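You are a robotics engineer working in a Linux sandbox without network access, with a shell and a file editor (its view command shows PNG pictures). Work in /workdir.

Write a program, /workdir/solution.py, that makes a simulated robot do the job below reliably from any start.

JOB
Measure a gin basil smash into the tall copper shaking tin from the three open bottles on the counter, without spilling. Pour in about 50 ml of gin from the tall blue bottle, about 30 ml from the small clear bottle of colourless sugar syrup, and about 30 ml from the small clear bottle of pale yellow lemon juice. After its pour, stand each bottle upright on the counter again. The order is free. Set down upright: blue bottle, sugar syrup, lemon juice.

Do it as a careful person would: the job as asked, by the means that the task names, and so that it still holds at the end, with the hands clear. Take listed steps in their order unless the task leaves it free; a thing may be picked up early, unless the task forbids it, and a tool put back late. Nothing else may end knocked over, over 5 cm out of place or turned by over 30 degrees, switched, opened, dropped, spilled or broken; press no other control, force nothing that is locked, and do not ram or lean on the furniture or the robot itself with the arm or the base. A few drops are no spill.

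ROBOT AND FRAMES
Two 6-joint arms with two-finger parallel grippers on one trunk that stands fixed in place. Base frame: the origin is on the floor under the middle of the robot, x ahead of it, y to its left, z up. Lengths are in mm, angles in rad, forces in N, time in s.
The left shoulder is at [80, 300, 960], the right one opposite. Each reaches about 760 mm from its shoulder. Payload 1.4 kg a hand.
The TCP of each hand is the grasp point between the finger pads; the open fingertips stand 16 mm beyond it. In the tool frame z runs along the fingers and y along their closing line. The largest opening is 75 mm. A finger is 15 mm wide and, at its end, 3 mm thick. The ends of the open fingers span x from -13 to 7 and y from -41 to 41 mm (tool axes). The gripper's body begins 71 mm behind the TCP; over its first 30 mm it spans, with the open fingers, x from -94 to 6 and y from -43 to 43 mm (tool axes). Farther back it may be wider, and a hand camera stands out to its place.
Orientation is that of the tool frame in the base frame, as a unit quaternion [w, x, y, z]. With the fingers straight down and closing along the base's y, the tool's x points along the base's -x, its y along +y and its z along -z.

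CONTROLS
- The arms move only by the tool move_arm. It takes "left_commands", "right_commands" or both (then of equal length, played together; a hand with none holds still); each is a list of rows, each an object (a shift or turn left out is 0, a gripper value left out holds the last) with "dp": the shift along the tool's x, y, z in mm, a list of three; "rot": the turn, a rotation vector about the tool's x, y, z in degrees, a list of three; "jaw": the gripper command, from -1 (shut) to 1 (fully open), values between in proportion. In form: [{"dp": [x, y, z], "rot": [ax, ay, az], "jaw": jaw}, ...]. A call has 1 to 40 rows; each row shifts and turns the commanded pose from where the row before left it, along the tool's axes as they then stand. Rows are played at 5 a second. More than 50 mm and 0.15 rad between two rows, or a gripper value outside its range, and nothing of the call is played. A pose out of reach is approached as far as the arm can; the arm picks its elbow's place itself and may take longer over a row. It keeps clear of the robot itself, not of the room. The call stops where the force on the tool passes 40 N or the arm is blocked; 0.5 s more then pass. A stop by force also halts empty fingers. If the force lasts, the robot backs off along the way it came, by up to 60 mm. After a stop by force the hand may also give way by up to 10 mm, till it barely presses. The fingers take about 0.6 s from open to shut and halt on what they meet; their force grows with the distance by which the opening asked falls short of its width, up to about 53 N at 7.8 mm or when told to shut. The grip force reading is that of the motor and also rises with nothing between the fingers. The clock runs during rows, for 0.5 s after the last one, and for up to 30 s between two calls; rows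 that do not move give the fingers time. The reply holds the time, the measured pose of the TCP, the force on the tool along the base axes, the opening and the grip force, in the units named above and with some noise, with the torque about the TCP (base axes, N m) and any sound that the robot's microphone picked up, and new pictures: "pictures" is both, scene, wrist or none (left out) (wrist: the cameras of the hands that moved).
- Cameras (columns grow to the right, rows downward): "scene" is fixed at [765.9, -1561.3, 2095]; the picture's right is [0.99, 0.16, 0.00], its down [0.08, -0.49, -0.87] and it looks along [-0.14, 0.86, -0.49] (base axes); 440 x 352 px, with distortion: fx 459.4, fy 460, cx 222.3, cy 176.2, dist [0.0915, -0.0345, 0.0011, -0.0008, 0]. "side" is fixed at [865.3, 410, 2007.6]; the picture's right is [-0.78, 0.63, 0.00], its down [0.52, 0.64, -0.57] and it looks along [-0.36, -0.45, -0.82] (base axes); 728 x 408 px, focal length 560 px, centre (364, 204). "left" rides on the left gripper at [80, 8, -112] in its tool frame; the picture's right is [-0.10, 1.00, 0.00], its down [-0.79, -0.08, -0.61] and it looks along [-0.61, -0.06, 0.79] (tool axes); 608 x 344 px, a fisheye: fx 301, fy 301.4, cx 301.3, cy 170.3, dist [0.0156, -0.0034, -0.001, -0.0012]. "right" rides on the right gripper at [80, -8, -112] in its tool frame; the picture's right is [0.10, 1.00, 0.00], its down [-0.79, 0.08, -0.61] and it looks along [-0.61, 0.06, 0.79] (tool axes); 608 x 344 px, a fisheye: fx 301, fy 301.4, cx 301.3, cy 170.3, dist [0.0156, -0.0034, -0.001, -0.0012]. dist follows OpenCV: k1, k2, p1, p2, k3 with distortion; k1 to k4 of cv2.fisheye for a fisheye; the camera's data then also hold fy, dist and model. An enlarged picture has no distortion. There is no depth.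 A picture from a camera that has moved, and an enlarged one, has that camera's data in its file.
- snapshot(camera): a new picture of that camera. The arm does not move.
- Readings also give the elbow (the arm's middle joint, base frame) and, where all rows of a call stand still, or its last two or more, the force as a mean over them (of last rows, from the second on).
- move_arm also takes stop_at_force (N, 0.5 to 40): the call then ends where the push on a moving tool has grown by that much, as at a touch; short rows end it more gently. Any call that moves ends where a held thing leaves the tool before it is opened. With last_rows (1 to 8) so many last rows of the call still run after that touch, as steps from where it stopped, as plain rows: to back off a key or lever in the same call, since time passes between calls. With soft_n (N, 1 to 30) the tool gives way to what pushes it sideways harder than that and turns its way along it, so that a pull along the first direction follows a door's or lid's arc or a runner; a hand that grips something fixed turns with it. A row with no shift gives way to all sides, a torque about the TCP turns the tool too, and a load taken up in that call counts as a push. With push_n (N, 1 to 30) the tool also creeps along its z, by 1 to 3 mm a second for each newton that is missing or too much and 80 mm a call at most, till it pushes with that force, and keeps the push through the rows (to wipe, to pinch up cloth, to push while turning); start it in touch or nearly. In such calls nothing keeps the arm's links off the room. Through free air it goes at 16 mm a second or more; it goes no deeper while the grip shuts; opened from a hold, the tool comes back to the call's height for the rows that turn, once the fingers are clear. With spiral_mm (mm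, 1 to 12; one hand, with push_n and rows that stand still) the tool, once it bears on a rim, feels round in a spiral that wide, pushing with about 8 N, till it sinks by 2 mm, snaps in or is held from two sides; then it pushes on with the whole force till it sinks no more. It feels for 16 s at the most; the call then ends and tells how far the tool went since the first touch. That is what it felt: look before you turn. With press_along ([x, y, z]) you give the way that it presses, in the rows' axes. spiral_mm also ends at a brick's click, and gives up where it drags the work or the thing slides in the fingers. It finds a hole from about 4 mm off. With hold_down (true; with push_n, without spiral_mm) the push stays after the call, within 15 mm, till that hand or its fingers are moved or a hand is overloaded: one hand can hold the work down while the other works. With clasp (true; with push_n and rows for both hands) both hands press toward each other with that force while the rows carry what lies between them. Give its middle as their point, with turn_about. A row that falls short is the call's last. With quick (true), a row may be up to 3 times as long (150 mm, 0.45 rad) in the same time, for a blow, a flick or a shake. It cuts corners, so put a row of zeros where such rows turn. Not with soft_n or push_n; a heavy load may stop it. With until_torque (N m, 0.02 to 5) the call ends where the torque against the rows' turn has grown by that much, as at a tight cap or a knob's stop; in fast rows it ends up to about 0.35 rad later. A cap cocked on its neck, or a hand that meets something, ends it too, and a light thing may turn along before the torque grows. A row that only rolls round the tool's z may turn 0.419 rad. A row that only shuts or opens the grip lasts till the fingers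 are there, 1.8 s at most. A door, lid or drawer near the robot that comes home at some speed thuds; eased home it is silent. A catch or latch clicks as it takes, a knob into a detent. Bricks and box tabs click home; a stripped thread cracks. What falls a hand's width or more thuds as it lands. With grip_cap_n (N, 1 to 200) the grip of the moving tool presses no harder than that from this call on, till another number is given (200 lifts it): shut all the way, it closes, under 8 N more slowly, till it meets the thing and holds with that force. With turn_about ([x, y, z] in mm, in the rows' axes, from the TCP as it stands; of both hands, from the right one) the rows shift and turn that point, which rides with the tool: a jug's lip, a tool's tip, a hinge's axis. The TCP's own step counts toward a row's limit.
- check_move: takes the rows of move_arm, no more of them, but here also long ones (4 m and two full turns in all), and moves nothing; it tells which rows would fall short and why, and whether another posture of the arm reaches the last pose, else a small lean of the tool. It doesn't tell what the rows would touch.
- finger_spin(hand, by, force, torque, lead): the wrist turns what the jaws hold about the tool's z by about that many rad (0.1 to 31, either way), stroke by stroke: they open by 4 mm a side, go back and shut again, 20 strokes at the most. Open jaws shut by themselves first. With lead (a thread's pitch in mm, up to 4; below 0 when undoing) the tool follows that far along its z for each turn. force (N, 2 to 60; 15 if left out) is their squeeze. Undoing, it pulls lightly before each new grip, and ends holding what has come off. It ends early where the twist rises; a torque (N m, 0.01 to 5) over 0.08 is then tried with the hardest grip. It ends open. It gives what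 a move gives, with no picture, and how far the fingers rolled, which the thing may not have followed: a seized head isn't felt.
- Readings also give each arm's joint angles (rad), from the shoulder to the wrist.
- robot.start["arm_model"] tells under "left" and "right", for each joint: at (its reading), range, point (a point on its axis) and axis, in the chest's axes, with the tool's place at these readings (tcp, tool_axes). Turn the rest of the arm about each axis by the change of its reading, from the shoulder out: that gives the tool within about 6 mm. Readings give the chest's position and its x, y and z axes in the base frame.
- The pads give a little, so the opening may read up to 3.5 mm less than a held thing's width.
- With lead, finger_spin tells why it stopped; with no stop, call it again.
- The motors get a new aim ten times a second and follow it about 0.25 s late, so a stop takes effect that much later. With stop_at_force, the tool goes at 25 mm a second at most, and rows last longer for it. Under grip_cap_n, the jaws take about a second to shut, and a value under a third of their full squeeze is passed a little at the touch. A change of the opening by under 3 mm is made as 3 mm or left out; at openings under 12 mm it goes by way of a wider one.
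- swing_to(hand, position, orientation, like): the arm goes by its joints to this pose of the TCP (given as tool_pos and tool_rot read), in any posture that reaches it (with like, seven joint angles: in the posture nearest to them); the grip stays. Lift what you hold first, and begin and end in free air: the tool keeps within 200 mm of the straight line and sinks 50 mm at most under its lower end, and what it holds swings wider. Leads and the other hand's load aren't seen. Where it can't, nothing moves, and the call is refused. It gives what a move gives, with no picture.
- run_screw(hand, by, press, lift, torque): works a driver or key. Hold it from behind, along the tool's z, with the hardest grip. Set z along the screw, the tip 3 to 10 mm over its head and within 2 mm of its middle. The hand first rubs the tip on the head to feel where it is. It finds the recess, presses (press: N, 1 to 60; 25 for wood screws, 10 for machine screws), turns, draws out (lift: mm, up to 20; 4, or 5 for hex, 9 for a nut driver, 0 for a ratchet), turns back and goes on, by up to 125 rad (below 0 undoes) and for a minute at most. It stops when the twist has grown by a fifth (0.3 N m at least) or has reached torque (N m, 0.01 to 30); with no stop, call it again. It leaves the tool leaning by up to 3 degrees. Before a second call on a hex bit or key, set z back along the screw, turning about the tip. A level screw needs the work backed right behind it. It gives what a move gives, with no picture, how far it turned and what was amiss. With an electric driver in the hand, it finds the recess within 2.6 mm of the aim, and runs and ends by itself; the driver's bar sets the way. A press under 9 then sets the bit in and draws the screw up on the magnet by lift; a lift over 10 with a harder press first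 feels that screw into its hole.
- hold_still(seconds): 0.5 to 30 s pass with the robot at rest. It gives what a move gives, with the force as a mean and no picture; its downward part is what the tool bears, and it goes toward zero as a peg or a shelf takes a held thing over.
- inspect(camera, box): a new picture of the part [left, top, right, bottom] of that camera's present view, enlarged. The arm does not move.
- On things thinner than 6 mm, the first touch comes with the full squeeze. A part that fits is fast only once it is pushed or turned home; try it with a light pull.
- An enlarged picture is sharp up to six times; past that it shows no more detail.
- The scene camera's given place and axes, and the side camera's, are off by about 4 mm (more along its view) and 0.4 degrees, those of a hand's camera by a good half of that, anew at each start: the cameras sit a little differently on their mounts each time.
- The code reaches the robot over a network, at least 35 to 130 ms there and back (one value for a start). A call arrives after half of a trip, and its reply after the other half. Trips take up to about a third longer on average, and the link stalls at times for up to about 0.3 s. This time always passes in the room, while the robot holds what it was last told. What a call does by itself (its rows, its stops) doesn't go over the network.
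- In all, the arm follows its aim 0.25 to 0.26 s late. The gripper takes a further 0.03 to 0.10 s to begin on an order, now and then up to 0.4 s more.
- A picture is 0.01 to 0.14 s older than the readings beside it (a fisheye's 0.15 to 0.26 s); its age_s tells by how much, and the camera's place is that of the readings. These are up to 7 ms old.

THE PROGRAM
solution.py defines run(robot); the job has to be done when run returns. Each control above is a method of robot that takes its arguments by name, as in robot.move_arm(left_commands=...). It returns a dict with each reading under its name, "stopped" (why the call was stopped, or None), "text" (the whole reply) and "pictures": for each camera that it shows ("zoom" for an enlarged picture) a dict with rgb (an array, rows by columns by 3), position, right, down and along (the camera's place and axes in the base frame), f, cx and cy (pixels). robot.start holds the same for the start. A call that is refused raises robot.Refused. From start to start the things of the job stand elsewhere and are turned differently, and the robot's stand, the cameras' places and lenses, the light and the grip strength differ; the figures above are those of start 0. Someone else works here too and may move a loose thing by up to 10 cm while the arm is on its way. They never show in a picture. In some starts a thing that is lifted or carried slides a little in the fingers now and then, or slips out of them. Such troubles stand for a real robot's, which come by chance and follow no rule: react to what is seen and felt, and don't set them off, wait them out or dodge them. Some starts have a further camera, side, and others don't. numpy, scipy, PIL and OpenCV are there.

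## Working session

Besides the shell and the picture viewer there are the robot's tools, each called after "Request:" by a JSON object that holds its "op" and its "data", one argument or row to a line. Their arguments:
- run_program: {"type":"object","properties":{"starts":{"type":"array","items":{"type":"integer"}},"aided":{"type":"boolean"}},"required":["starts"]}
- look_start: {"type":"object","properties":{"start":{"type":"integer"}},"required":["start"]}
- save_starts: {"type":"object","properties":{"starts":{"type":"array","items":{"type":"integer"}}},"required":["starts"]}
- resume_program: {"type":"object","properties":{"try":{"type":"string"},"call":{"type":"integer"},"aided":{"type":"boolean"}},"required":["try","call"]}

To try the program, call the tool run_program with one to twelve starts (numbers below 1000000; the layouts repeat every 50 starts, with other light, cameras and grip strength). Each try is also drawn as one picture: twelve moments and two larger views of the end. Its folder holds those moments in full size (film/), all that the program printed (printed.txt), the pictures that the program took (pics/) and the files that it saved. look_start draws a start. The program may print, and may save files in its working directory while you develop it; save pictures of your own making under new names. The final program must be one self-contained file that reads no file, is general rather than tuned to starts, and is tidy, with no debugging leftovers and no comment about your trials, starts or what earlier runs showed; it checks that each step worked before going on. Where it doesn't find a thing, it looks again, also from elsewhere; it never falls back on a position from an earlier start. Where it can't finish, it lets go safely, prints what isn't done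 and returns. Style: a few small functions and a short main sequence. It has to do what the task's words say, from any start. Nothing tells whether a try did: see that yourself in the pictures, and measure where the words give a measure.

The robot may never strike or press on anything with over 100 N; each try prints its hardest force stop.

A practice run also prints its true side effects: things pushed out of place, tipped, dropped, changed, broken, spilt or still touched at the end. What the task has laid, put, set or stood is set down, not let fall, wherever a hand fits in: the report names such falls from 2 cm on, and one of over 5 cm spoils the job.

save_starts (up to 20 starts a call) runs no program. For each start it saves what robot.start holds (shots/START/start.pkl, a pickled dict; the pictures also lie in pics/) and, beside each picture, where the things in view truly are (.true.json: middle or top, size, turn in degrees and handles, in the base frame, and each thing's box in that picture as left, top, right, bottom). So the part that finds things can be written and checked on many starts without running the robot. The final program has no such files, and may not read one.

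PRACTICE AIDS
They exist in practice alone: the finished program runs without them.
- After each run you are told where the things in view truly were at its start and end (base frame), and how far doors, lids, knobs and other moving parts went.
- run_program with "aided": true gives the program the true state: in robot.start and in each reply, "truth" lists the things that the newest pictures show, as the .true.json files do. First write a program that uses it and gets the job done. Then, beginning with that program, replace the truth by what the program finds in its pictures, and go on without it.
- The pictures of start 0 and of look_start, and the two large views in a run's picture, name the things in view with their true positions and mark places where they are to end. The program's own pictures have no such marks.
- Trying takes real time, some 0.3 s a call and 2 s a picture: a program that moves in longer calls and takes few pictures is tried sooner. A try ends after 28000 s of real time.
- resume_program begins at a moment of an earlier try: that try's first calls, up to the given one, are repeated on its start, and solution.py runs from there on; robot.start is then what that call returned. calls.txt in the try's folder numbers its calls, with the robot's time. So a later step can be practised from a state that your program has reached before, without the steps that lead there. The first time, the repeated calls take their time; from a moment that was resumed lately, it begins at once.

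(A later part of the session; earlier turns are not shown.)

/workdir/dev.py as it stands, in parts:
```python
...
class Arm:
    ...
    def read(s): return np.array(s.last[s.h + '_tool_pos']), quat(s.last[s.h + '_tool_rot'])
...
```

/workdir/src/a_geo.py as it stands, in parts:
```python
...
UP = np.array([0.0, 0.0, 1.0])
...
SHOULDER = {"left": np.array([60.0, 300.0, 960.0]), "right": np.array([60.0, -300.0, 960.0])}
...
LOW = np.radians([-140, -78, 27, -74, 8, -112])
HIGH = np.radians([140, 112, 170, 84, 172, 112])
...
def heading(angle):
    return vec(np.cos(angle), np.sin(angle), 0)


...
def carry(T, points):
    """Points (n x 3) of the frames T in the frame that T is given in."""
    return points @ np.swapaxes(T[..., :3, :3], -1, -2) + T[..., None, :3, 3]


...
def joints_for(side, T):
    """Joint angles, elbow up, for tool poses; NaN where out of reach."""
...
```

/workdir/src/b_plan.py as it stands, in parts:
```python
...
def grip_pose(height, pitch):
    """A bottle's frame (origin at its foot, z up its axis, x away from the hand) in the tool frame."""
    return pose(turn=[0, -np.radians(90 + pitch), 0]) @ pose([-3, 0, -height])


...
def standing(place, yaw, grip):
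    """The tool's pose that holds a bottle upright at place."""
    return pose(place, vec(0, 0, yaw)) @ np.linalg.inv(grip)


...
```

```bash
cd /workdir && ls && ls runs && wc -l src/*.py && cat src/a_geo.py src/b_plan.py
```

```text
__pycache__
dev.py
fake.py
grid.py
lay.py
mont.py
pics
runs
shots
solution.py
src
start0
t_plan.py
tab.py
v
003_start2
004_start2
005_start2
006_start2
007_start2
008_start2
009_start2
010_start2
011_start2
012_start3
013_start3
  112 src/a_geo.py
  103 src/b_plan.py
   73 src/c_hand.py
   34 src/d_cam.py
   31 src/x_collect.py
   20 src/x_dev.py
  373 total
import cv2
import numpy as np
from scipy.sparse.csgraph import shortest_path
from scipy.spatial.transform import Rotation

UP = np.array([0.0, 0.0, 1.0])
COUNTER = 940.0                      # height of the counter top
CLUTTER = 150.0                      # height of the glassware at the back of the counter
SHOULDER = {"left": np.array([60.0, 300.0, 960.0]), "right": np.array([60.0, -300.0, 960.0])}

# Outlines as (radius, height), in mm.
SMALL = np.array([(26.0, 0), (29, 4), (29, 97), (13, 150), (13, 197)])
SHAPE = {"gin": np.array([(29.5, 0), (32.5, 4), (32.5, 150), (14, 220), (14, 281)]),
         "syrup": SMALL, "lemon": SMALL, "tin": np.array([(30.0, 0), (43, 175)])}
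DOSE = {"gin": 50.0, "syrup": 30.0, "lemon": 30.0}

# The arm: link lengths, the wrist's centre in the tool frame, joint limits and give (rad per N m).
UPPER, FORE, FORE_BEND, WRIST_LINK = 264.0, 252.2, 0.240, 74.0
WRIST = np.array([-44.0, 0.0, -166.4])
LOW = np.radians([-140, -78, 27, -74, 8, -112])
HIGH = np.radians([140, 112, 170, 84, 172, 112])
GIVE = 1 / np.array([80.0, 80.0, 70.0, 10.0, 10.0, 10.0])


# ---------------------------------------------------------------- poses and kinematics

def unit(v):
    return v / np.linalg.norm(v, axis=-1, keepdims=True)


def dot(a, b):
    return np.sum(a * b, axis=-1)


def vec(*parts):
    return np.stack(np.broadcast_arrays(*parts), axis=-1).astype(float)


def heading(angle):
    return vec(np.cos(angle), np.sin(angle), 0)


def bearing(v):
    return np.arctan2(v[..., 1], v[..., 0])


def pose(shift=(0, 0, 0), turn=(0, 0, 0)):
    """4 x 4 poses from shifts and rotation vectors."""
    shift, turn = np.broadcast_arrays(np.asarray(shift, float), np.asarray(turn, float))
    T = np.zeros(shift.shape[:-1] + (4, 4))
    T[..., :3, :3] = Rotation.from_rotvec(turn.reshape(-1, 3).copy()).as_matrix().reshape(shift.shape + (3,))
    T[..., :3, 3], T[..., 3, 3] = shift, 1
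    return T


def turn_of(T):
    return Rotation.from_matrix(T[..., :3, :3].reshape(-1, 3, 3)).as_rotvec().reshape(T.shape[:-2] + (3,))


def carry(T, points):
    """Points (n x 3) of the frames T in the frame that T is given in."""
    return points @ np.swapaxes(T[..., :3, :3], -1, -2) + T[..., None, :3, 3]


def between(A, B, n):
    """n evenly spaced poses after A, up to B."""
    s = np.linspace(0, 1, n + 1)[1:, None]
    T = A[..., None, :, :] @ pose(turn=s * turn_of(np.linalg.inv(A) @ B)[..., None, :])
    T[..., :3, 3] = (1 - s) * A[..., None, :3, 3] + s * B[..., None, :3, 3]
    return T


def joints_for(side, T):
    """Joint angles, elbow up, for tool poses; NaN where out of reach."""
    w = carry(T, WRIST[None])[..., 0, :] - SHOULDER[side]
    out, z = heading(bearing(w)), T[..., :3, 2]
    left = np.cross(UP, out)
    link = unit(z - left * dot(z, left)[..., None])
    axis = np.cross(left, link)
    p = w - WRIST_LINK * link - 20 * out
    far, rise = np.linalg.norm(p, axis=-1), np.arctan2(p[..., 2], dot(p, out))
    with np.errstate(invalid="ignore"):
        upper = rise + np.arccos((UPPER ** 2 + far ** 2 - FORE ** 2) / (2 * UPPER * far))
        fore = rise - np.arccos((FORE ** 2 + far ** 2 - UPPER ** 2) / (2 * FORE * far)) - FORE_BEND
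    return vec(bearing(w), np.pi / 2 - upper, upper - fore, fore - np.arctan2(link[..., 2], dot(link, out)),
               np.arccos(dot(z, left)), np.arctan2(-dot(T[..., :3, 1], axis), dot(T[..., :3, 0], axis)))


def arm_at(side, q):
    """The tool's pose, and a point and the axis of each joint, at joint angles q."""
    out = heading(q[..., 0])
    left = np.cross(UP, out)
    def sloping(a):
        return np.cos(a)[..., None] * out - np.sin(a)[..., None] * UP
    slope = q[..., 1] + q[..., 2] - np.pi / 2
    top = SHOULDER[side] + 20 * out
    elbow = top + UPPER * sloping(q[..., 1] - np.pi / 2)
    end, link = elbow + FORE * sloping(slope - FORE_BEND), sloping(slope + q[..., 3])
    wrist, axis = end + WRIST_LINK * link, np.cross(left, link)
    z = np.sin(q[..., 4, None]) * link + np.cos(q[..., 4, None]) * left
    T = pose(wrist)
    T[..., :3, :3] = np.stack([axis, np.cross(z, axis), z], axis=-1)
    T = T @ pose(turn=vec(0, 0, q[..., 5])) @ pose(-WRIST)
    points = np.stack([top - 20 * out, top, elbow, end, wrist, wrist], axis=-2)
    return T, points, np.stack([UP + 0 * out, left, left, left, axis, z], axis=-2)


def sag(side, q, centre):
    """How far each joint gives under one kilogram at the point centre of the tool frame."""
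    T, points, axes = arm_at(side, q)
    lever = (carry(T, centre[None]) - points) / 1000
    return GIVE * dot(axes, np.cross(lever, -9.81 * UP))


# ---------------------------------------------------------------- planning

def grip_pose(height, pitch):
    """A bottle's frame (origin at its foot, z up its axis, x away from the hand) in the tool frame."""
    return pose(turn=[0, -np.radians(90 + pitch), 0]) @ pose([-3, 0, -height])


GRIP = {"gin": grip_pose(105, 14), "syrup": grip_pose(68, 19), "lemon": grip_pose(68, 19)}


def hand_balls(gap):
    """Spheres (x, y, z, radius) round the hand and its camera, in the tool frame."""
    finger = [(-3, 0, 8, 8), (-10, 0, -15, 15), (-20, 3, -42, 21), (-10, 9, -72, 21), (-45, 9, -72, 21), (-79, 6, -73, 18)]
    body = [(-44, 0, -88, 30), (-44, 0, -125, 33), (-44, 0, -166, 38), (30, 0, -112, 12), (55, 0, -112, 14), (80, 0, -112, 17)]
    return np.array([(x, s * (y + gap / 2), z, r) for x, y, z, r in finger for s in (-1, 1)] + body)


def bottle_balls(name, grip):
    shape = SHAPE[name]
    heights = np.linspace(shape[:, 0].max() - 8, shape[-1, 1] - 8, 7)
    return np.c_[carry(grip, vec(0, 0, heights)), np.interp(heights, shape[:, 1], shape[:, 0]) + 2]


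def clearance(side, T, balls, places, floor=None):
    """Least distance of arm, hand and load from the things at places; far below zero if out of reach."""
    q = joints_for(side, T)
    reachable = np.all((q > LOW) & (q < HIGH), axis=-1)
    links = arm_at(side, np.nan_to_num(q))[1]
    arm = np.array([(0, 0, 0, 1, 0, 0), (0, 0, 0.25, 0.75, 0, 0), (0, 0, 0.5, 0.5, 0, 0), (0, 0, 0.75, 0.25, 0, 0)]) @ links
    points = np.concatenate([carry(T, balls[:, :3]), arm], axis=-2) - COUNTER * UP
    radii = np.r_[balls[:, 3], 48, 40, 40, 40]
    free = np.full(points.shape[:-1], 500.0)
    for name, place in places.items():
        shape = SHAPE[name]
        away = np.linalg.norm(points[..., :2] - place[:2], axis=-1)
        columns = [(44, 175)] if name == "tin" else [(shape[2, 0], shape[2, 1] + 15), ((shape[2, 0] + shape[3, 0]) / 2, shape[3, 1] - 10), shape[4]]
        for radius, top in columns:
            free = np.minimum(free, np.hypot(np.maximum(away - radius, 0), np.maximum(points[..., 2] - top, 0)))
    if floor is not None:
        free = np.minimum(free, np.hypot(np.maximum(floor - points[..., 0], 0), np.maximum(points[..., 2] - CLUTTER, 0)) + 20)
    return np.where(reachable, (free - radii).min(axis=-1), -1000.0)


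def without(places, name):
    return {k: v for k, v in places.items() if k != name}


def standing(place, yaw, grip):
    """The tool's pose that holds a bottle upright at place."""
    return pose(place, vec(0, 0, yaw)) @ np.linalg.inv(grip)


def plan_reach(side, name, places, grip, back=100):
    """The direction from which the open hand best reaches a bottle's place, and the room it has."""
    swerve = np.radians(np.arange(-55, 56, 5))
    yaw = bearing(places[name] - SHOULDER[side]) + swerve
    line = places[name] - heading(yaw)[:, None] * np.linspace(-4, back, 5)[:, None]
    room = clearance(side, standing(line, yaw[:, None], grip), hand_balls(75), without(places, name)).min(axis=-1)
    best = np.argmax(np.minimum(room, 45) - 12 * swerve ** 2)
    return yaw[best], room[best]


def tilted(name, grip, lip, yaw, toward, tilt):
    """The tool's pose that tilts a bottle toward a bearing, with the middle of its mouth at lip."""
    return pose(lip, np.cross(UP, heading(toward)) * np.asarray(tilt)[..., None]) @ standing(-SHAPE[name][-1, 1] * UP, yaw, grip)


def plan_pour(side, name, places, grip):
    """The best way to pour into the tin: (lip, yaw, toward), the upright pose before it, and the room it has."""
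    tin = places["tin"]
    swerve, way, rise, short = (a.ravel() for a in np.meshgrid(
        np.radians(np.arange(-50, 51, 10)), np.radians([-105, -90, -75, -60, 60, 75, 90, 105]), [50, 65, 80, 95], [10, 20]))
    yaw = bearing(tin - SHOULDER[side]) + swerve
    lip = tin + (175 + rise[:, None]) * UP - short[:, None] * heading(yaw + way)
    steps = np.stack([tilted(name, grip, lip, yaw, yaw + way, np.radians(t)) for t in (70, 84, 98)], axis=1)
    spot = steps[:, 1, :3, 3] - SHOULDER[side]
    spot = SHOULDER[side] + heading(bearing(spot)) * np.minimum(np.linalg.norm(spot[:, :2], axis=1), 540)[:, None]
    spot[:, 2] = COUNTER + CLUTTER + rise - 40
    ready = standing(spot, yaw, grip)
    path = np.concatenate([ready[:, None], between(ready, steps[:, 0], 4), steps[:, 1:]], axis=1)
    balls = np.r_[hand_balls(2 * SHAPE[name][2, 0]), bottle_balls(name, grip)]
    room = clearance(side, path, balls, without(places, name), floor=tin[0] + 50).min(axis=-1)
    best = np.argmax(np.minimum(room, 25) - 0.25 * rise - 0.4 * short - 8 * np.abs(way) - 3 * swerve ** 2)
    return (lip[best], yaw[best], yaw[best] + way[best]), ready[best], room[best]


def plan_route(side, start, end, balls, places, grip):
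    """Poses to pass through from start to end, by way of upright poses in front of the shoulder."""
    radius, yaw, lift = (a.ravel() for a in np.meshgrid([250, 340, 440], np.radians(np.arange(-50, 51, 20)), [50, 215]))
    spots = SHOULDER[side] * [1, 1, 0] + radius[:, None] * heading(yaw) + (COUNTER + lift[:, None]) * UP
    stops = np.concatenate([[start, end], standing(spots, yaw, grip)])
    a, b = np.triu_indices(len(stops), 1)
    paths = between(stops[a], stops[b], 8)[:, :-1]
    room = clearance(side, paths, balls, places, floor=600)
    cost = np.zeros((len(stops), len(stops)))
    cost[a, b] = 80 + np.linalg.norm(stops[a, :3, 3] - stops[b, :3, 3], axis=1) + (np.maximum(45 - room, 0) ** 2).sum(axis=1)
    previous = shortest_path(cost, directed=False, indices=1, return_predecessors=True)[1]
    route = [previous[0]]
    while route[-1] != 1:
        route.append(previous[route[-1]])
    return stops[route]
```

```bash
cd /workdir && cat src/c_hand.py src/d_cam.py src/x_dev.py src/x_collect.py && cat fake.py lay.py mont.py
```

```text
# ---------------------------------------------------------------- moving a hand

class Trouble(Exception):
    """A step did not work."""


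class Hand:
    """One arm. It keeps the pose that is wanted apart from the command, which allows for the arm's sag."""

    def __init__(self, robot, side):
        self.robot, self.side, self.reply = robot, side, robot.start
        self.goal = self.command = self.measured()
        self.load, self.centre, self.trim = 0.0, np.zeros(3), np.zeros(6)

    def measured(self):
        w, x, y, z = self.reply[self.side + "_tool_rot"]
        return pose(self.reply[self.side + "_tool_pos"], Rotation.from_quat([x, y, z, w]).as_rotvec())

    def gap(self):
        return self.reply[self.side + "_finger_gap"]

    def lag(self):
        return joints_for(self.side, self.goal) - joints_for(self.side, self.measured())

    def play(self, commands, jaw=None):
        steps = np.linalg.inv(np.concatenate([[self.command], commands[:-1]])) @ commands
        rows = [{"dp": s[:3, 3].tolist(), "rot": np.degrees(turn_of(s)).tolist()} for s in steps]
        if jaw is not None:
            rows[0]["jaw"] = jaw
        for first in range(0, len(rows), 40):
            self.reply = self.robot.move_arm(**{self.side + "_commands": rows[first:first + 40]})
            note(self.reply)
            if self.reply["stopped"]:
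                self.goal = self.command = self.measured()
                self.load, self.trim = 0.0, np.zeros(6)
                raise Trouble(self.reply["stopped"])
        self.command = commands[-1]

    def follow(self, poses, load=None, trim=0.0, wait=0):
        """One row for each pose, while the load and the trim change evenly to their new values."""
        q = joints_for(self.side, np.asarray(poses))
        if np.isnan(q).any():
            raise Trouble("a pose is out of reach")
        load = self.load if load is None else load
        s = np.linspace(0, 1, len(q) + 1)[1:, None]
        q = q - (self.load + s * (load - self.load)) * sag(self.side, q, self.centre) + self.trim + s * (trim - self.trim)
        self.goal, self.load, self.trim = poses[-1], load, trim + np.zeros(6)
        self.play(arm_at(self.side, np.concatenate([q] + [q[-1:]] * wait))[0])

    def go(self, *stops, pace=25.0, rows=2, **options):
        """Move in straight lines through the stops, by about pace mm a row."""
        poses = [self.goal]
        for stop in stops:
            step = np.linalg.inv(poses[-1]) @ stop
            length = max(np.linalg.norm(step[:3, 3]), 280 * np.linalg.norm(turn_of(step)))
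            poses.extend(between(poses[-1], stop, max(rows, int(np.ceil(length / pace)))))
        self.follow(poses[1:], **options)

    def settle(self, within=2.0, tries=3):
        """Press on against the joints' friction till the tool is at its goal."""
        for _ in range(tries):
            if np.linalg.norm((self.measured() - self.goal)[:3, 3]) > within:
                self.go(self.goal, trim=np.clip(self.trim + np.nan_to_num(self.lag()), -0.05, 0.05))

    def set_jaw(self, jaw):
        self.play(np.array([self.command] * 4), jaw=jaw)


def home(side):
    yaw = np.radians(15 if side == "left" else -15)
    return standing(SHOULDER[side] * [1, 1, 0] + 240 * heading(yaw) + (COUNTER + 90) * UP, yaw, GRIP["syrup"])


# ---------------------------------------------------------------- seeing

def view_of(picture):
    """A picture's camera pose: x to the picture's right, y down, z along the view."""
    T = pose(picture["position"])
    T[:3, :3] = np.column_stack([picture["right"], picture["down"], picture["along"]])
    return T


def project(picture, points):
    """Pixels of points in the base frame; the small lens terms beyond the first are left out."""
    p = (points - picture["position"]) @ view_of(picture)[:3, :3]
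    off = np.maximum(np.hypot(p[..., 0], p[..., 1]), 1e-6)
    r = np.arctan2(off, p[..., 2]) if picture.get("model") == "fisheye" else off / np.maximum(p[..., 2], 1)
    r = r * (1 + picture.get("dist", [0])[0] * np.minimum(r, 1.5) ** 2)
    return p[..., :2] * (picture["f"] * r / off)[..., None] + [picture["cx"], picture["cy"]]


def enlarge(robot, camera, points, tool=None):
    """An enlarged picture of the part of a camera's view that holds the points; None if they are out of view."""
    lens = robot.start["pictures"][camera]
    if tool is not None:
        points = carry(Hand(robot, camera).measured() @ np.linalg.inv(tool), points)
    pixels, size = project(lens, points), lens["rgb"].shape[1::-1]
    low, high = np.clip(pixels.min(axis=0), 0, size).astype(int), np.clip(pixels.max(axis=0), 0, size).astype(int)
    if min(high - low) < 20:
        return None
    return robot.inspect(camera=camera, box=low.tolist() + high.tolist())["pictures"]["zoom"]


def box_round(T, radius, low, high):
    return carry(T, vec(*np.meshgrid([-radius, radius], [-radius, radius], [low, (low + high) / 2, high])).reshape(-1, 3))

import pickle, time
np.set_printoptions(precision=1, suppress=True, linewidth=200)
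NAMES={'gin':'gin bottle','syrup':'sugar syrup bottle','lemon':'lemon juice bottle','tin':'copper tin'}
TRUE = {}
LOG = []
def note(r):
    extra = [l for l in r['text'].split('\n') if not any(w in l for w in ('_tool_', 'force:', '_moment', '_gap', '_joint', '_elbow', 'chest', 'joints allow')) and not l.startswith('t:')]
    if extra: print('   note', r.get('t'), extra)
    for t in r.get('truth', []):
        for k, n in NAMES.items():
            if t['name'] == n:
                TRUE[k] = t
def true_places():
    return {k: np.array(t['centre'][:2] + [COUNTER]) for k, t in TRUE.items()}
def keep(tag, picture, **more):
    if picture is not None:
        LOG.append(dict(tag=tag, pic=picture, true=dict(TRUE), **more))
def dump():
    pickle.dump(LOG, open('log.pkl', 'wb'))
def run(robot):
    note(robot.start)
    hands = {s: Hand(robot, s) for s in SHOULDER}
    zone = np.array([(x, y, z) for x in (380, 780) for y in (-350, 350) for z in (940, 1180)], float)
    try:
        for s, h in hands.items():
            yaw = np.radians(-28 if s == 'left' else 28)
            T = standing(SHOULDER[s] * [1, 1, 0] + 200 * heading(yaw) + 1150 * UP, yaw, grip_pose(68, 55))
            h.go(home(s), T)
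            keep('survey', robot.snapshot(camera=s)['pictures'][s], side=s, tool=h.measured())
            h.go(home(s))
        for c in ('scene', 'side'):
            if c in robot.start['pictures']:
                keep('zone', enlarge(robot, c, zone), cam=c)
        for name in DOSE:
            P = true_places()
            grip = GRIP[name]
            plans = {s: plan_reach(s, name, P, grip) for s in hands}
            s = max(plans, key=lambda s: plans[s][1]); h = hands[s]
            yaw, room = plans[s]
            if room < 15: continue
            T = standing(P[name] - 110 * heading(yaw), yaw, grip)
            route = plan_route(s, h.goal, T, hand_balls(75), P, grip)
            h.go(*route); h.settle()
            P2 = true_places()
            print(name, s, len(route), h.reply['t'], 'err', (h.measured() - h.goal)[:3, 3], {k: P2[k] - P[k] for k in P if np.abs(P2[k] - P[k]).max() > 2})
            keep('pre', enlarge(robot, s, box_round(pose(P[name]), 60, -20, SHAPE[name][-1, 1]), h.measured()), side=s, name=name, tool=h.measured())
            keep('prefull', robot.snapshot(camera=s)['pictures'][s], side=s, name=name, tool=h.measured())
            h.go(*plan_route(s, h.goal, home(s), hand_balls(75), P2, grip))
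    finally:
        dump()
# kinematic stand-in for the robot: catches plain bugs before a real try
import pickle, sys, json, glob, numpy as np
G={}; exec(open('/workdir/solution.py').read(),G)
class Fake:
    class Refused(Exception): pass
    def __init__(s,k):
        s.start=pickle.load(open(f'/workdir/shots/{k}/start.pkl','rb')); T={}
        for f in glob.glob(f'/workdir/shots/{k}/pics/*.true.json'):
            for t in json.load(open(f))['things']: T[t['name']]=t
        s.start['truth']=list(T.values()); s.r=dict(s.start); s.T={h:G['Hand'](s,h).measured() for h in ('left','right')}; s.n=0
    def move_arm(s,**k):
        s.r=dict(s.r); s.n+=1
        for h in s.T:
            for row in k.get(h+'_commands',[]):
                assert np.linalg.norm(row['dp'])<50 and np.linalg.norm(row['rot'])<8.59,row
                s.T[h]=s.T[h]@G['pose'](row['dp'],np.radians(row['rot'])); s.r['t']+=.2
                q=G['joints_for'](h,s.T[h])
                if not np.all((q>G['LOW']-.16)&(q<G['HIGH']+.1)): print('limit',h,np.degrees(q))
            q=G['Rotation'].from_matrix(s.T[h][:3,:3]).as_quat(); s.r[h+'_tool_pos']=s.T[h][:3,3]; s.r[h+'_tool_rot']=q[[3,0,1,2]]
        s.r['t']+=.6
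        return s.r
    def snapshot(s,camera): return s.start
    def inspect(s,camera,box): return dict(s.start,pictures={'zoom':s.start['pictures'][camera]})
if __name__=='__main__':
  G['dump']=lambda:0
  for k in sys.argv[1:]:
    f=Fake(k); G['run'](f); print('calls',f.n)
import json, glob, numpy as np
NAMES={'gin':'gin bottle','syrup':'sugar syrup bottle','lemon':'lemon juice bottle','tin':'copper tin'}
def layout(s):
    T={}
    for f in glob.glob(f'/workdir/shots/{s}/pics/*.true.json'):
        for t in json.load(open(f))['things']: T[t['name']]=t
    return {k:np.array(T[n]['centre'][:2]+[940.]) for k,n in NAMES.items()}
import pickle, numpy as np, cv2
def mont(ims,nc):
    h=max(i.shape[0] for i in ims); w=max(i.shape[1] for i in ims)
    nr=(len(ims)+nc-1)//nc
    M=np.zeros((nr*h,nc*w,3),np.uint8)
    for k,i in enumerate(ims):
        M[k//nc*h:k//nc*h+i.shape[0],k%nc*w:k%nc*w+i.shape[1]]=i
    return M
if __name__=='__main__':
    D=[pickle.load(open(f'shots/{s}/start.pkl','rb')) for s in range(40)]
    cv2.imwrite('v/a.png',mont([d['pictures']['scene']['rgb'][...,::-1] for d in D[1:13]],4))
    cv2.imwrite('v/b.png',mont([d['pictures']['side']['rgb'][...,::-1] for d in D[1:7]],2))
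```

```bash
cd /workdir && cat dev.py && cat t_plan.py && cat shots/0/pics/000_scene.true.json | head -c 3000; ls runs/013_start3 runs/013_start3/*
```

```text
import numpy as np, pickle, cv2
from scipy.spatial.transform import Rotation as Rot
np.set_printoptions(precision=2, suppress=True, linewidth=200)
UP = np.array([0., 0., 1.])
def unit(v): return v / np.linalg.norm(v)
def quat(q): return Rot.from_quat([q[1], q[2], q[3], q[0]]).as_matrix()
def wxyz(R):
    q = Rot.from_matrix(R).as_quat(); return [float(q[3]), float(q[0]), float(q[1]), float(q[2])]
def rv(v): return Rot.from_rotvec(v).as_matrix()
def tool(az, pitch, roll=0.):
    az, pitch, roll = np.radians([az, pitch, roll])
    z = np.array([np.cos(az) * np.cos(pitch), np.sin(az) * np.cos(pitch), -np.sin(pitch)])
    y = np.array([-np.sin(az), np.cos(az), 0.])
    return np.column_stack([np.cross(y, z), y, z]) @ rv([0, 0, roll])
BASE = {'left': np.array([60., 300., 960.]), 'right': np.array([60., -300., 960.])}
def ik(hand, p, R):
    W = p + R @ [-44., 0, -166.4] - BASE[hand]
    j0 = np.arctan2(W[1], W[0])
    e = np.array([np.cos(j0), np.sin(j0), 0]); n = np.array([-e[1], e[0], 0])
    z = R[:, 2]
    d = unit(z - n * (z @ n))
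    j5 = np.arccos(z @ n)
    ax = np.cross(n, d)
    j6 = np.arctan2(-(R[:, 1] @ ax), R[:, 0] @ ax)
    P = W - 74 * d - 20 * e
    r = np.linalg.norm(P)
    c = (264 ** 2 + r * r - 252.2 ** 2) / (2 * 264 * r)
    if c > 1: return None
    el = np.arctan2(P[2], P @ e) + np.arccos(c)
    E = 264 * (np.cos(el) * e + np.sin(el) * UP)
    F = P - E
    j1 = np.pi / 2 - el
    s = -np.arctan2(F[2], F @ e) + 0.240
    j3 = s + np.pi / 2 - j1
    j4 = -np.arctan2(d[2], d @ e) - s
    return np.array([j0, j1, j3, j4, j5, j6])
class Arm:
    def __init__(s, robot, hand, log=None):
        s.r, s.h = robot, hand
        s.last = robot.start
        s.p, s.R = s.read()
    def read(s): return np.array(s.last[s.h + '_tool_pos']), quat(s.last[s.h + '_tool_rot'])
    def joints(s): return np.array(s.last[s.h + '_joint angles'])[[0, 1, 3, 4, 5, 6]]
    def err(s):
        p, R = s.read()
        return p - s.p, np.degrees(Rot.from_matrix(s.R.T @ R).as_rotvec())
    def play(s, poses, hold=0, jaw=None, **kw):
        rows = []
        for p, R in poses:
            rows.append({'dp': (s.R.T @ (p - s.p)).tolist(), 'rot': np.degrees(Rot.from_matrix(s.R.T @ R).as_rotvec()).tolist()})
            s.p, s.R = np.array(p, float), R
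        rows += [{'dp': [0, 0, 0]} for _ in range(hold)]
        if jaw is not None: rows[0]['jaw'] = jaw
        pics = kw.pop('pictures', None)
        for k in range(0, len(rows), 40):
            if pics and k + 40 >= len(rows): kw['pictures'] = pics
            s.last = s.r.move_arm(**{s.h + '_commands': rows[k:k + 40]}, **kw)
            extra = [l for l in s.last['text'].split('\n') if not any(w in l for w in ('_tool_', '_force:', '_moment', '_gap', '_joint', '_elbow', 'chest', 'joints allow')) and not l.startswith('t:')]
            extra = [l for l in extra if 'mean force' not in l]
            if extra: print('   note', s.last['t'], extra)
            if s.last['stopped']: print('STOPPED', s.last['stopped']); break
        return s.last
    def go(s, p, R=None, v=25, w=6, about=(0, 0, 0), **kw):
        R = s.R if R is None else R
        about = np.array(about, float)
        a = Rot.from_matrix(s.R.T @ R).as_rotvec()
        p0, p1 = s.p + s.R @ about, np.array(p) + R @ about
        n = int(max(1, np.ceil(np.linalg.norm(p1 - p0) / v), np.ceil(np.degrees(np.linalg.norm(a)) / w)))
        poses = []
        for k in range(1, n + 1):
            Rk = s.R @ rv(a * k / n)
            poses.append((p0 + (p1 - p0) * k / n - Rk @ about, Rk))
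        return s.play(poses, **kw)
    def swing(s, p, R):
        s.last = s.r.swing_to(hand=s.h, position=[float(x) for x in p], orientation=wxyz(R))
        s.p, s.R = np.array(p, float), R
def thing(r, name):
    for t in r['truth']:
        if name in t['name']: return t
def proj(P, X):
    d = np.asarray(X, float) - P['position']
    x, y, z = d @ P['right'], d @ P['down'], d @ P['along']
    m = P.get('model')
    if m == 'fisheye':
        r = np.hypot(x, y); t = np.arctan2(r, z); k = P['dist']
        s = t * (1 + k[0] * t**2 + k[1] * t**4 + k[2] * t**6 + k[3] * t**8) / np.maximum(r, 1e-9)
        x, y = x * s, y * s
    else:
        x, y = x / z, y / z
        if m == 'radial':
            k = P['dist']; r2 = x * x + y * y; s = 1 + k[0] * r2 + k[1] * r2**2 + k[4] * r2**3
            x, y = x * s + 2 * k[2] * x * y + k[3] * (r2 + 2 * x * x), y * s + k[2] * (r2 + 2 * y * y) + 2 * k[3] * x * y
    return np.stack([P['cx'] + P['f'] * x, P['cy'] + P.get('fy', P['f']) * y], -1)
def zoom(robot, P, cam, X, rad):
    u, v = proj(P, X); h = P['f'] * rad / np.linalg.norm(np.array(X) - P['position'])
    H, W = P['rgb'].shape[:2]
    box = [max(0, u - h), max(0, v - h), min(W, u + h), min(H, v + h)]
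    try:
        return robot.inspect(camera=cam, box=[int(b) for b in box])
    except Exception as e:
        print('zoom refused', e)
def fk(hand, q):
    e = np.array([np.cos(q[0]), np.sin(q[0]), 0]); n = np.array([-e[1], e[0], 0])
    down = lambda a: np.cos(a) * e - np.sin(a) * UP
    s = q[1] + q[2] - np.pi / 2
    S = BASE[hand] + 20 * e
    E = S + 264 * down(q[1] - np.pi / 2)
    P = E + 252.2 * down(s - 0.240)
    d = down(s + q[3]); W = P + 74 * d
    ax = np.cross(n, d)
    z = np.sin(q[4]) * d + np.cos(q[4]) * n
    R = np.column_stack([ax, np.cross(z, ax), z]) @ rv([0, 0, q[5]])
    return W + R @ [44., 0, 166.4], R, np.array([BASE[hand], S, E, P, W, W]), np.array([UP, n, n, n, ax, z])
def torques(hand, q, at, F, M=(0, 0, 0)):
    _, _, pts, axes = fk(hand, q)
    return np.einsum('ij,ij->i', axes, np.cross((at - pts) / 1000, F) + M)
COMP = 1 / np.array([80, 80, 70, 10, 10, 10.])
class Arm2(Arm):
    """p, R: commanded;  dp, dR: desired"""
    def __init__(s, *a):
        super().__init__(*a); s.m = 0; s.com = np.zeros(3); s.trim = np.zeros(6); s.dp, s.dR = s.p, s.R
    def comp(s, p, R, m=None):
        m = s.m if m is None else m
        q = ik(s.h, p, R)
        return fk(s.h, q - COMP * torques(s.h, q, p + R @ s.com, [0, 0, -9.81 * m]) + s.trim)[:2]
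    def swing2(s, p, R):
        s.dp, s.dR = np.array(p, float), R
        s.swing(*s.comp(s.dp, R))
    def to(s, p, R=None, v=20, w=4, about=(0, 0, 0), m=None, n=1, **kw):
        R = s.dR if R is None else R
        m = s.m if m is None else m
        about = np.array(about, float)
        a = Rot.from_matrix(s.dR.T @ R).as_rotvec()
        p0, p1 = s.dp + s.dR @ about, np.array(p) + R @ about
        n = int(max(n, np.ceil(np.linalg.norm(p1 - p0) / v), np.ceil(np.degrees(np.linalg.norm(a)) / w)))
        poses = []
        for k in range(1, n + 1):
            Rk = s.dR @ rv(a * k / n)
            poses.append(s.comp(p0 + (p1 - p0) * k / n - Rk @ about, Rk, s.m + (m - s.m) * k / n))
        s.dp, s.dR, s.m = np.array(p, float), R, m
        return s.play(poses, **kw)
    def derr(s):
        p, R = s.read()
        return p - s.dp, np.degrees(ik(s.h, p, R) - ik(s.h, s.dp, s.dR))
def jmove(A, p, R, step=5, **kw):
    q0, q1 = ik(A.h, A.dp, A.dR), ik(A.h, np.array(p, float), R)
    n = int(np.ceil(max(np.degrees(np.abs(q1 - q0)).max() / step, np.linalg.norm(p - A.dp) / 25, np.degrees(Rot.from_matrix(A.dR.T @ R).magnitude()) / step))) + 1
    A.dp, A.dR = np.array(p, float), R
    return A.play([A.comp(*fk(A.h, q0 + (q1 - q0) * k / n)[:2]) for k in range(1, n + 1)], **kw)
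exec(open('src/a_geo.py').read()+open('src/b_plan.py').read())
from lay import *
import dev,time
T=pose([550,200,1050.]);T[:3,:3]=dev.tool(-20,17,40)
q=joints_for('left',T);print(q,dev.ik('left',T[:3,3],T[:3,:3]),np.abs(arm_at('left',q)[0]-T).max())
print(standing(np.array([500,0,940.]),0.,GRIP['syrup']),dev.tool(0,19))
t=time.time()
for s in range(40):
    P=layout(s); o=f'{s:2d} '
    for n in DOSE:
        o+=n[0].upper()+': '
        for h in ('left','right'):
            y,r=plan_reach(h,n,P,GRIP[n]); (lip,yaw,tw),rd,rp=plan_pour(h,n,P,GRIP[n])
            r2=plan_pour(h,n,{'tin':P['tin']},GRIP[n])[2]
            f=lambda x:'  -' if x<-500 else f'{min(x,99):3.0f}'
            o+=f'{h[0]} {f(r)} {f(rp)} {f(r2)} '+(f'(h{lip[2]-1115:.0f} w{np.degrees(tw-yaw):4.0f}) ' if rp>0 else ' '*12)
    print(o)
print(time.time()-t)
{"time_s": 0.0, "things": [{"name": "gin bottle", "centre": [490.0, 4.0, 1080.0], "size": [65.0, 65.0, 281.0], "yaw": -100.0, "tilt": 0, "foot_top_z": [940.0, 1221.0], "box": [212, 169, 228, 232]}, {"name": "copper tin", "centre": [633.0, 29.0, 1028.0], "size": [88.0, 84.0, 175.0], "yaw": -15.0, "tilt": 0, "foot_top_z": [940.0, 1115.0], "box": [244, 187, 267, 233]}, {"name": "mixing counter", "top": [740.0, -600.0, 940.0], "size": [1960.0, 700.0], "yaw": -90.0}, {"name": "sugar syrup bottle", "centre": [526.0, -210.0, 1038.0], "size": [58.0, 58.0, 197.0], "yaw": 37.0, "tilt": 0, "foot_top_z": [940.0, 1137.0], "box": [212, 217, 228, 267]}, {"name": "lemon juice bottle", "centre": [759.0, 20.0, 1038.0], "size": [58.0, 58.0, 197.0], "yaw": -31.0, "tilt": 0, "foot_top_z": [940.0, 1137.0], "box": [277, 190, 293, 236]}, {"name": "lemon juicer", "centre": [740.0, 280.0, 973.0], "size": [132.0, 132.0, 66.0], "yaw": -90.0, "tilt": 0, "foot_top_z": [940.0, 1006.0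], "box": [269, 184, 298, 204]}]}runs/013_start3/calls.txt
runs/013_start3/film.png
runs/013_start3/log.pkl
runs/013_start3/printed.txt
runs/013_start3/solution.py

runs/013_start3:
calls.txt
film
film.png
log.pkl
pics
printed.txt
solution.py

runs/013_start3/film:
00_0s.png
01_0s.png
02_0s.png
03_9s.png
04_9s.png
05_9s.png
06_9s.png
07_9s.png
08_9s.png
09_12s.png
10_12s.png
11_12s.png

runs/013_start3/pics:
000_left.json
000_left.png
000_right.json
000_right.png
000_scene.json
000_scene.png
000_side.json
000_side.png
005_zoom.json
005_zoom.png
008_zoom.json
008_zoom.png
```

View /workdir/start0/pics/000_side.png

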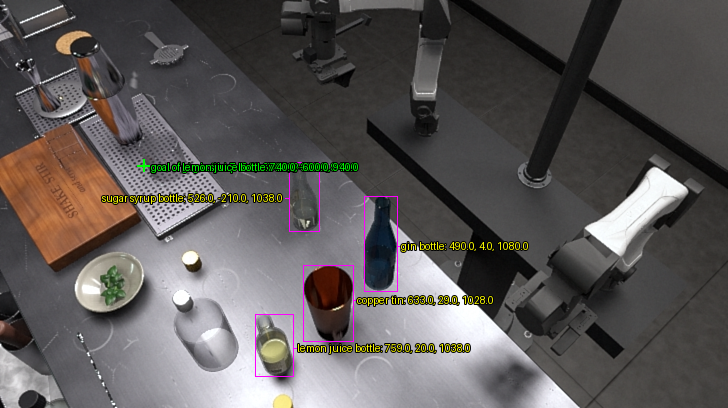

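```bash
cd /workdir && cat > t1.py <<'E'
exec(open('src/a_geo.py').read()+open('src/b_plan.py').read())
np.set_printoptions(precision=0,suppress=True,linewidth=200)
for pitch in (40,45,50,55,60):
  for r in (200,250,300):
    for z in (1000,1050,1100,1150):
      yaw=np.radians(-28)
      T=standing(SHOULDER['left']*[1,1,0]+r*heading(yaw)+z*UP,yaw,grip_pose(68,pitch))
      q=joints_for('left',T)
      if np.all((q>LOW)&(q<HIGH)): print(pitch,r,z,np.degrees(q),carry(T,np.array([[0,0,0],[80,8,-112.]])).ravel())
E
python3 t1.py
```

```text
40 200 1000 [-28. -48. 123.  54.  90.  -0.] [ 239.  205. 1068.  122.  276. 1079.]
40 200 1050 [-28. -42. 109.  63.  90.  -0.] [ 239.  205. 1118.  122.  276. 1129.]
40 200 1100 [-28. -35.  93.  72.  90.  -0.] [ 239.  205. 1168.  122.  276. 1179.]
40 200 1150 [-28. -26.  74.  82.  90.  -0.] [ 239.  205. 1218.  122.  276. 1229.]
40 250 1000 [-28. -37. 121.  46.  90.   0.] [ 283.  181. 1068.  166.  253. 1079.]
40 250 1050 [-28. -33. 107.  56.  90.   0.] [ 283.  181. 1118.  166.  253. 1129.]
40 250 1100 [-28. -27.  91.  66.  90.   0.] [ 283.  181. 1168.  166.  253. 1179.]
40 250 1150 [-28. -18.  71.  77.  90.   0.] [ 283.  181. 1218.  166.  253. 1229.]
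40 300 1000 [-28. -27. 117.  40.  90.   0.] [ 328.  158. 1068.  210.  229. 1079.]
40 300 1050 [-28. -23. 103.  50.  90.   0.] [ 328.  158. 1118.  210.  229. 1129.]
40 300 1100 [-28. -18.  86.  61.  90.   0.] [ 328.  158. 1168.  210.  229. 1179.]
40 300 1150 [-28.  -9.  66.  74.  90.   0.] [ 328.  158. 1218.  210.  229. 1229.]
45 200 1000 [-28. -43. 119.  59.  90.  -0.] [ 239.  205. 1068.  123.  275. 1091.]
45 200 1050 [-28. -37. 105.  67.  90.  -0.] [ 239.  205. 1118.  123.  275. 1141.]
45 200 1100 [-28. -30.  88.  77.  90.  -0.] [ 239.  205. 1168.  123.  275. 1191.]
45 250 1000 [-28. -33. 116.  51.  90.  -0.] [ 283.  181. 1068.  167.  252. 1091.]
45 250 1050 [-28. -28. 102.  61.  90.  -0.] [ 283.  181. 1118.  167.  252. 1141.]
45 250 1100 [-28. -22.  85.  72.  90.  -0.] [ 283.  181. 1168.  167.  252. 1191.]
45 300 1000 [-28. -22. 111.  46.  90.  -0.] [ 328.  158. 1068.  211.  229. 1091.]
45 300 1050 [-28. -18.  97.  57.  90.  -0.] [ 328.  158. 1118.  211.  229. 1141.]
45 300 1100 [-28. -13.  79.  68.  90.  -0.] [ 328.  158. 1168.  211.  229. 1191.]
45 300 1150 [-28.  -3.  56.  82.  90.  -0.] [ 328.  158. 1218.  211.  229. 1241.]
50 200 1000 [-28. -38. 115.  63.  90.  -0.] [ 239.  205. 1068.  125.  274. 1102.]
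50 200 1050 [-28. -33. 100.  72.  90.  -0.] [ 239.  205. 1118.  125.  274. 1152.]
50 200 1100 [-28. -25.  83.  82.  90.  -0.] [ 239.  205. 1168.  125.  274. 1202.]
50 250 1000 [-28. -28. 112.  57.  90.   0.] [ 283.  181. 1068.  169.  251. 1102.]
50 250 1050 [-28. -23.  97.  67.  90.   0.] [ 283.  181. 1118.  169.  251. 1152.]
50 250 1100 [-28. -17.  79.  78.  90.   0.] [ 283.  181. 1168.  169.  251. 1202.]
50 300 1000 [-28. -18. 106.  52.  90.   0.] [ 328.  158. 1068.  214.  227. 1102.]
50 300 1050 [-28. -14.  91.  63.  90.   0.] [ 328.  158. 1118.  214.  227. 1152.]
50 300 1100 [-28.  -7.  72.  75.  90.   0.] [ 328.  158. 1168.  214.  227. 1202.]
55 200 1000 [-28. -34. 111.  67.  90.  -0.] [ 239.  205. 1068.  128.  273. 1114.]
55 200 1050 [-28. -28.  96.  77.  90.  -0.] [ 239.  205. 1118.  128.  273. 1164.]
55 250 1000 [-28. -23. 107.  62.  90.  -0.] [ 283.  181. 1068.  173.  249. 1114.]
55 250 1050 [-28. -19.  91.  72.  90.  -0.] [ 283.  181. 1118.  173.  249. 1164.]
55 300 1000 [-28. -13. 100.  58.  90.  -0.] [ 328.  158. 1068.  217.  226. 1114.]
55 300 1050 [-28.  -9.  84.  69.  90.  -0.] [ 328.  158. 1118.  217.  226. 1164.]
55 300 1100 [-28.  -2.  64.  83.  90.  -0.] [ 328.  158. 1168.  217.  226. 1214.]
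60 200 1000 [-28. -29. 108.  71.  90.  -0.] [ 239.  205. 1068.  132.  271. 1125.]
60 200 1050 [-28. -23.  92.  82.  90.  -0.] [ 239.  205. 1118.  132.  271. 1175.]
60 250 1000 [-28. -19. 102.  67.  90.  -0.] [ 283.  181. 1068.  177.  247. 1125.]
60 250 1050 [-28. -14.  86.  78.  90.  -0.] [ 283.  181. 1118.  177.  247. 1175.]
60 300 1000 [-28.  -9.  94.  64.  90.  -0.] [ 328.  158. 1068.  221.  224. 1125.]
60 300 1050 [-28.  -4.  78.  76.  90.  -0.] [ 328.  158. 1118.  221.  224. 1175.]
```

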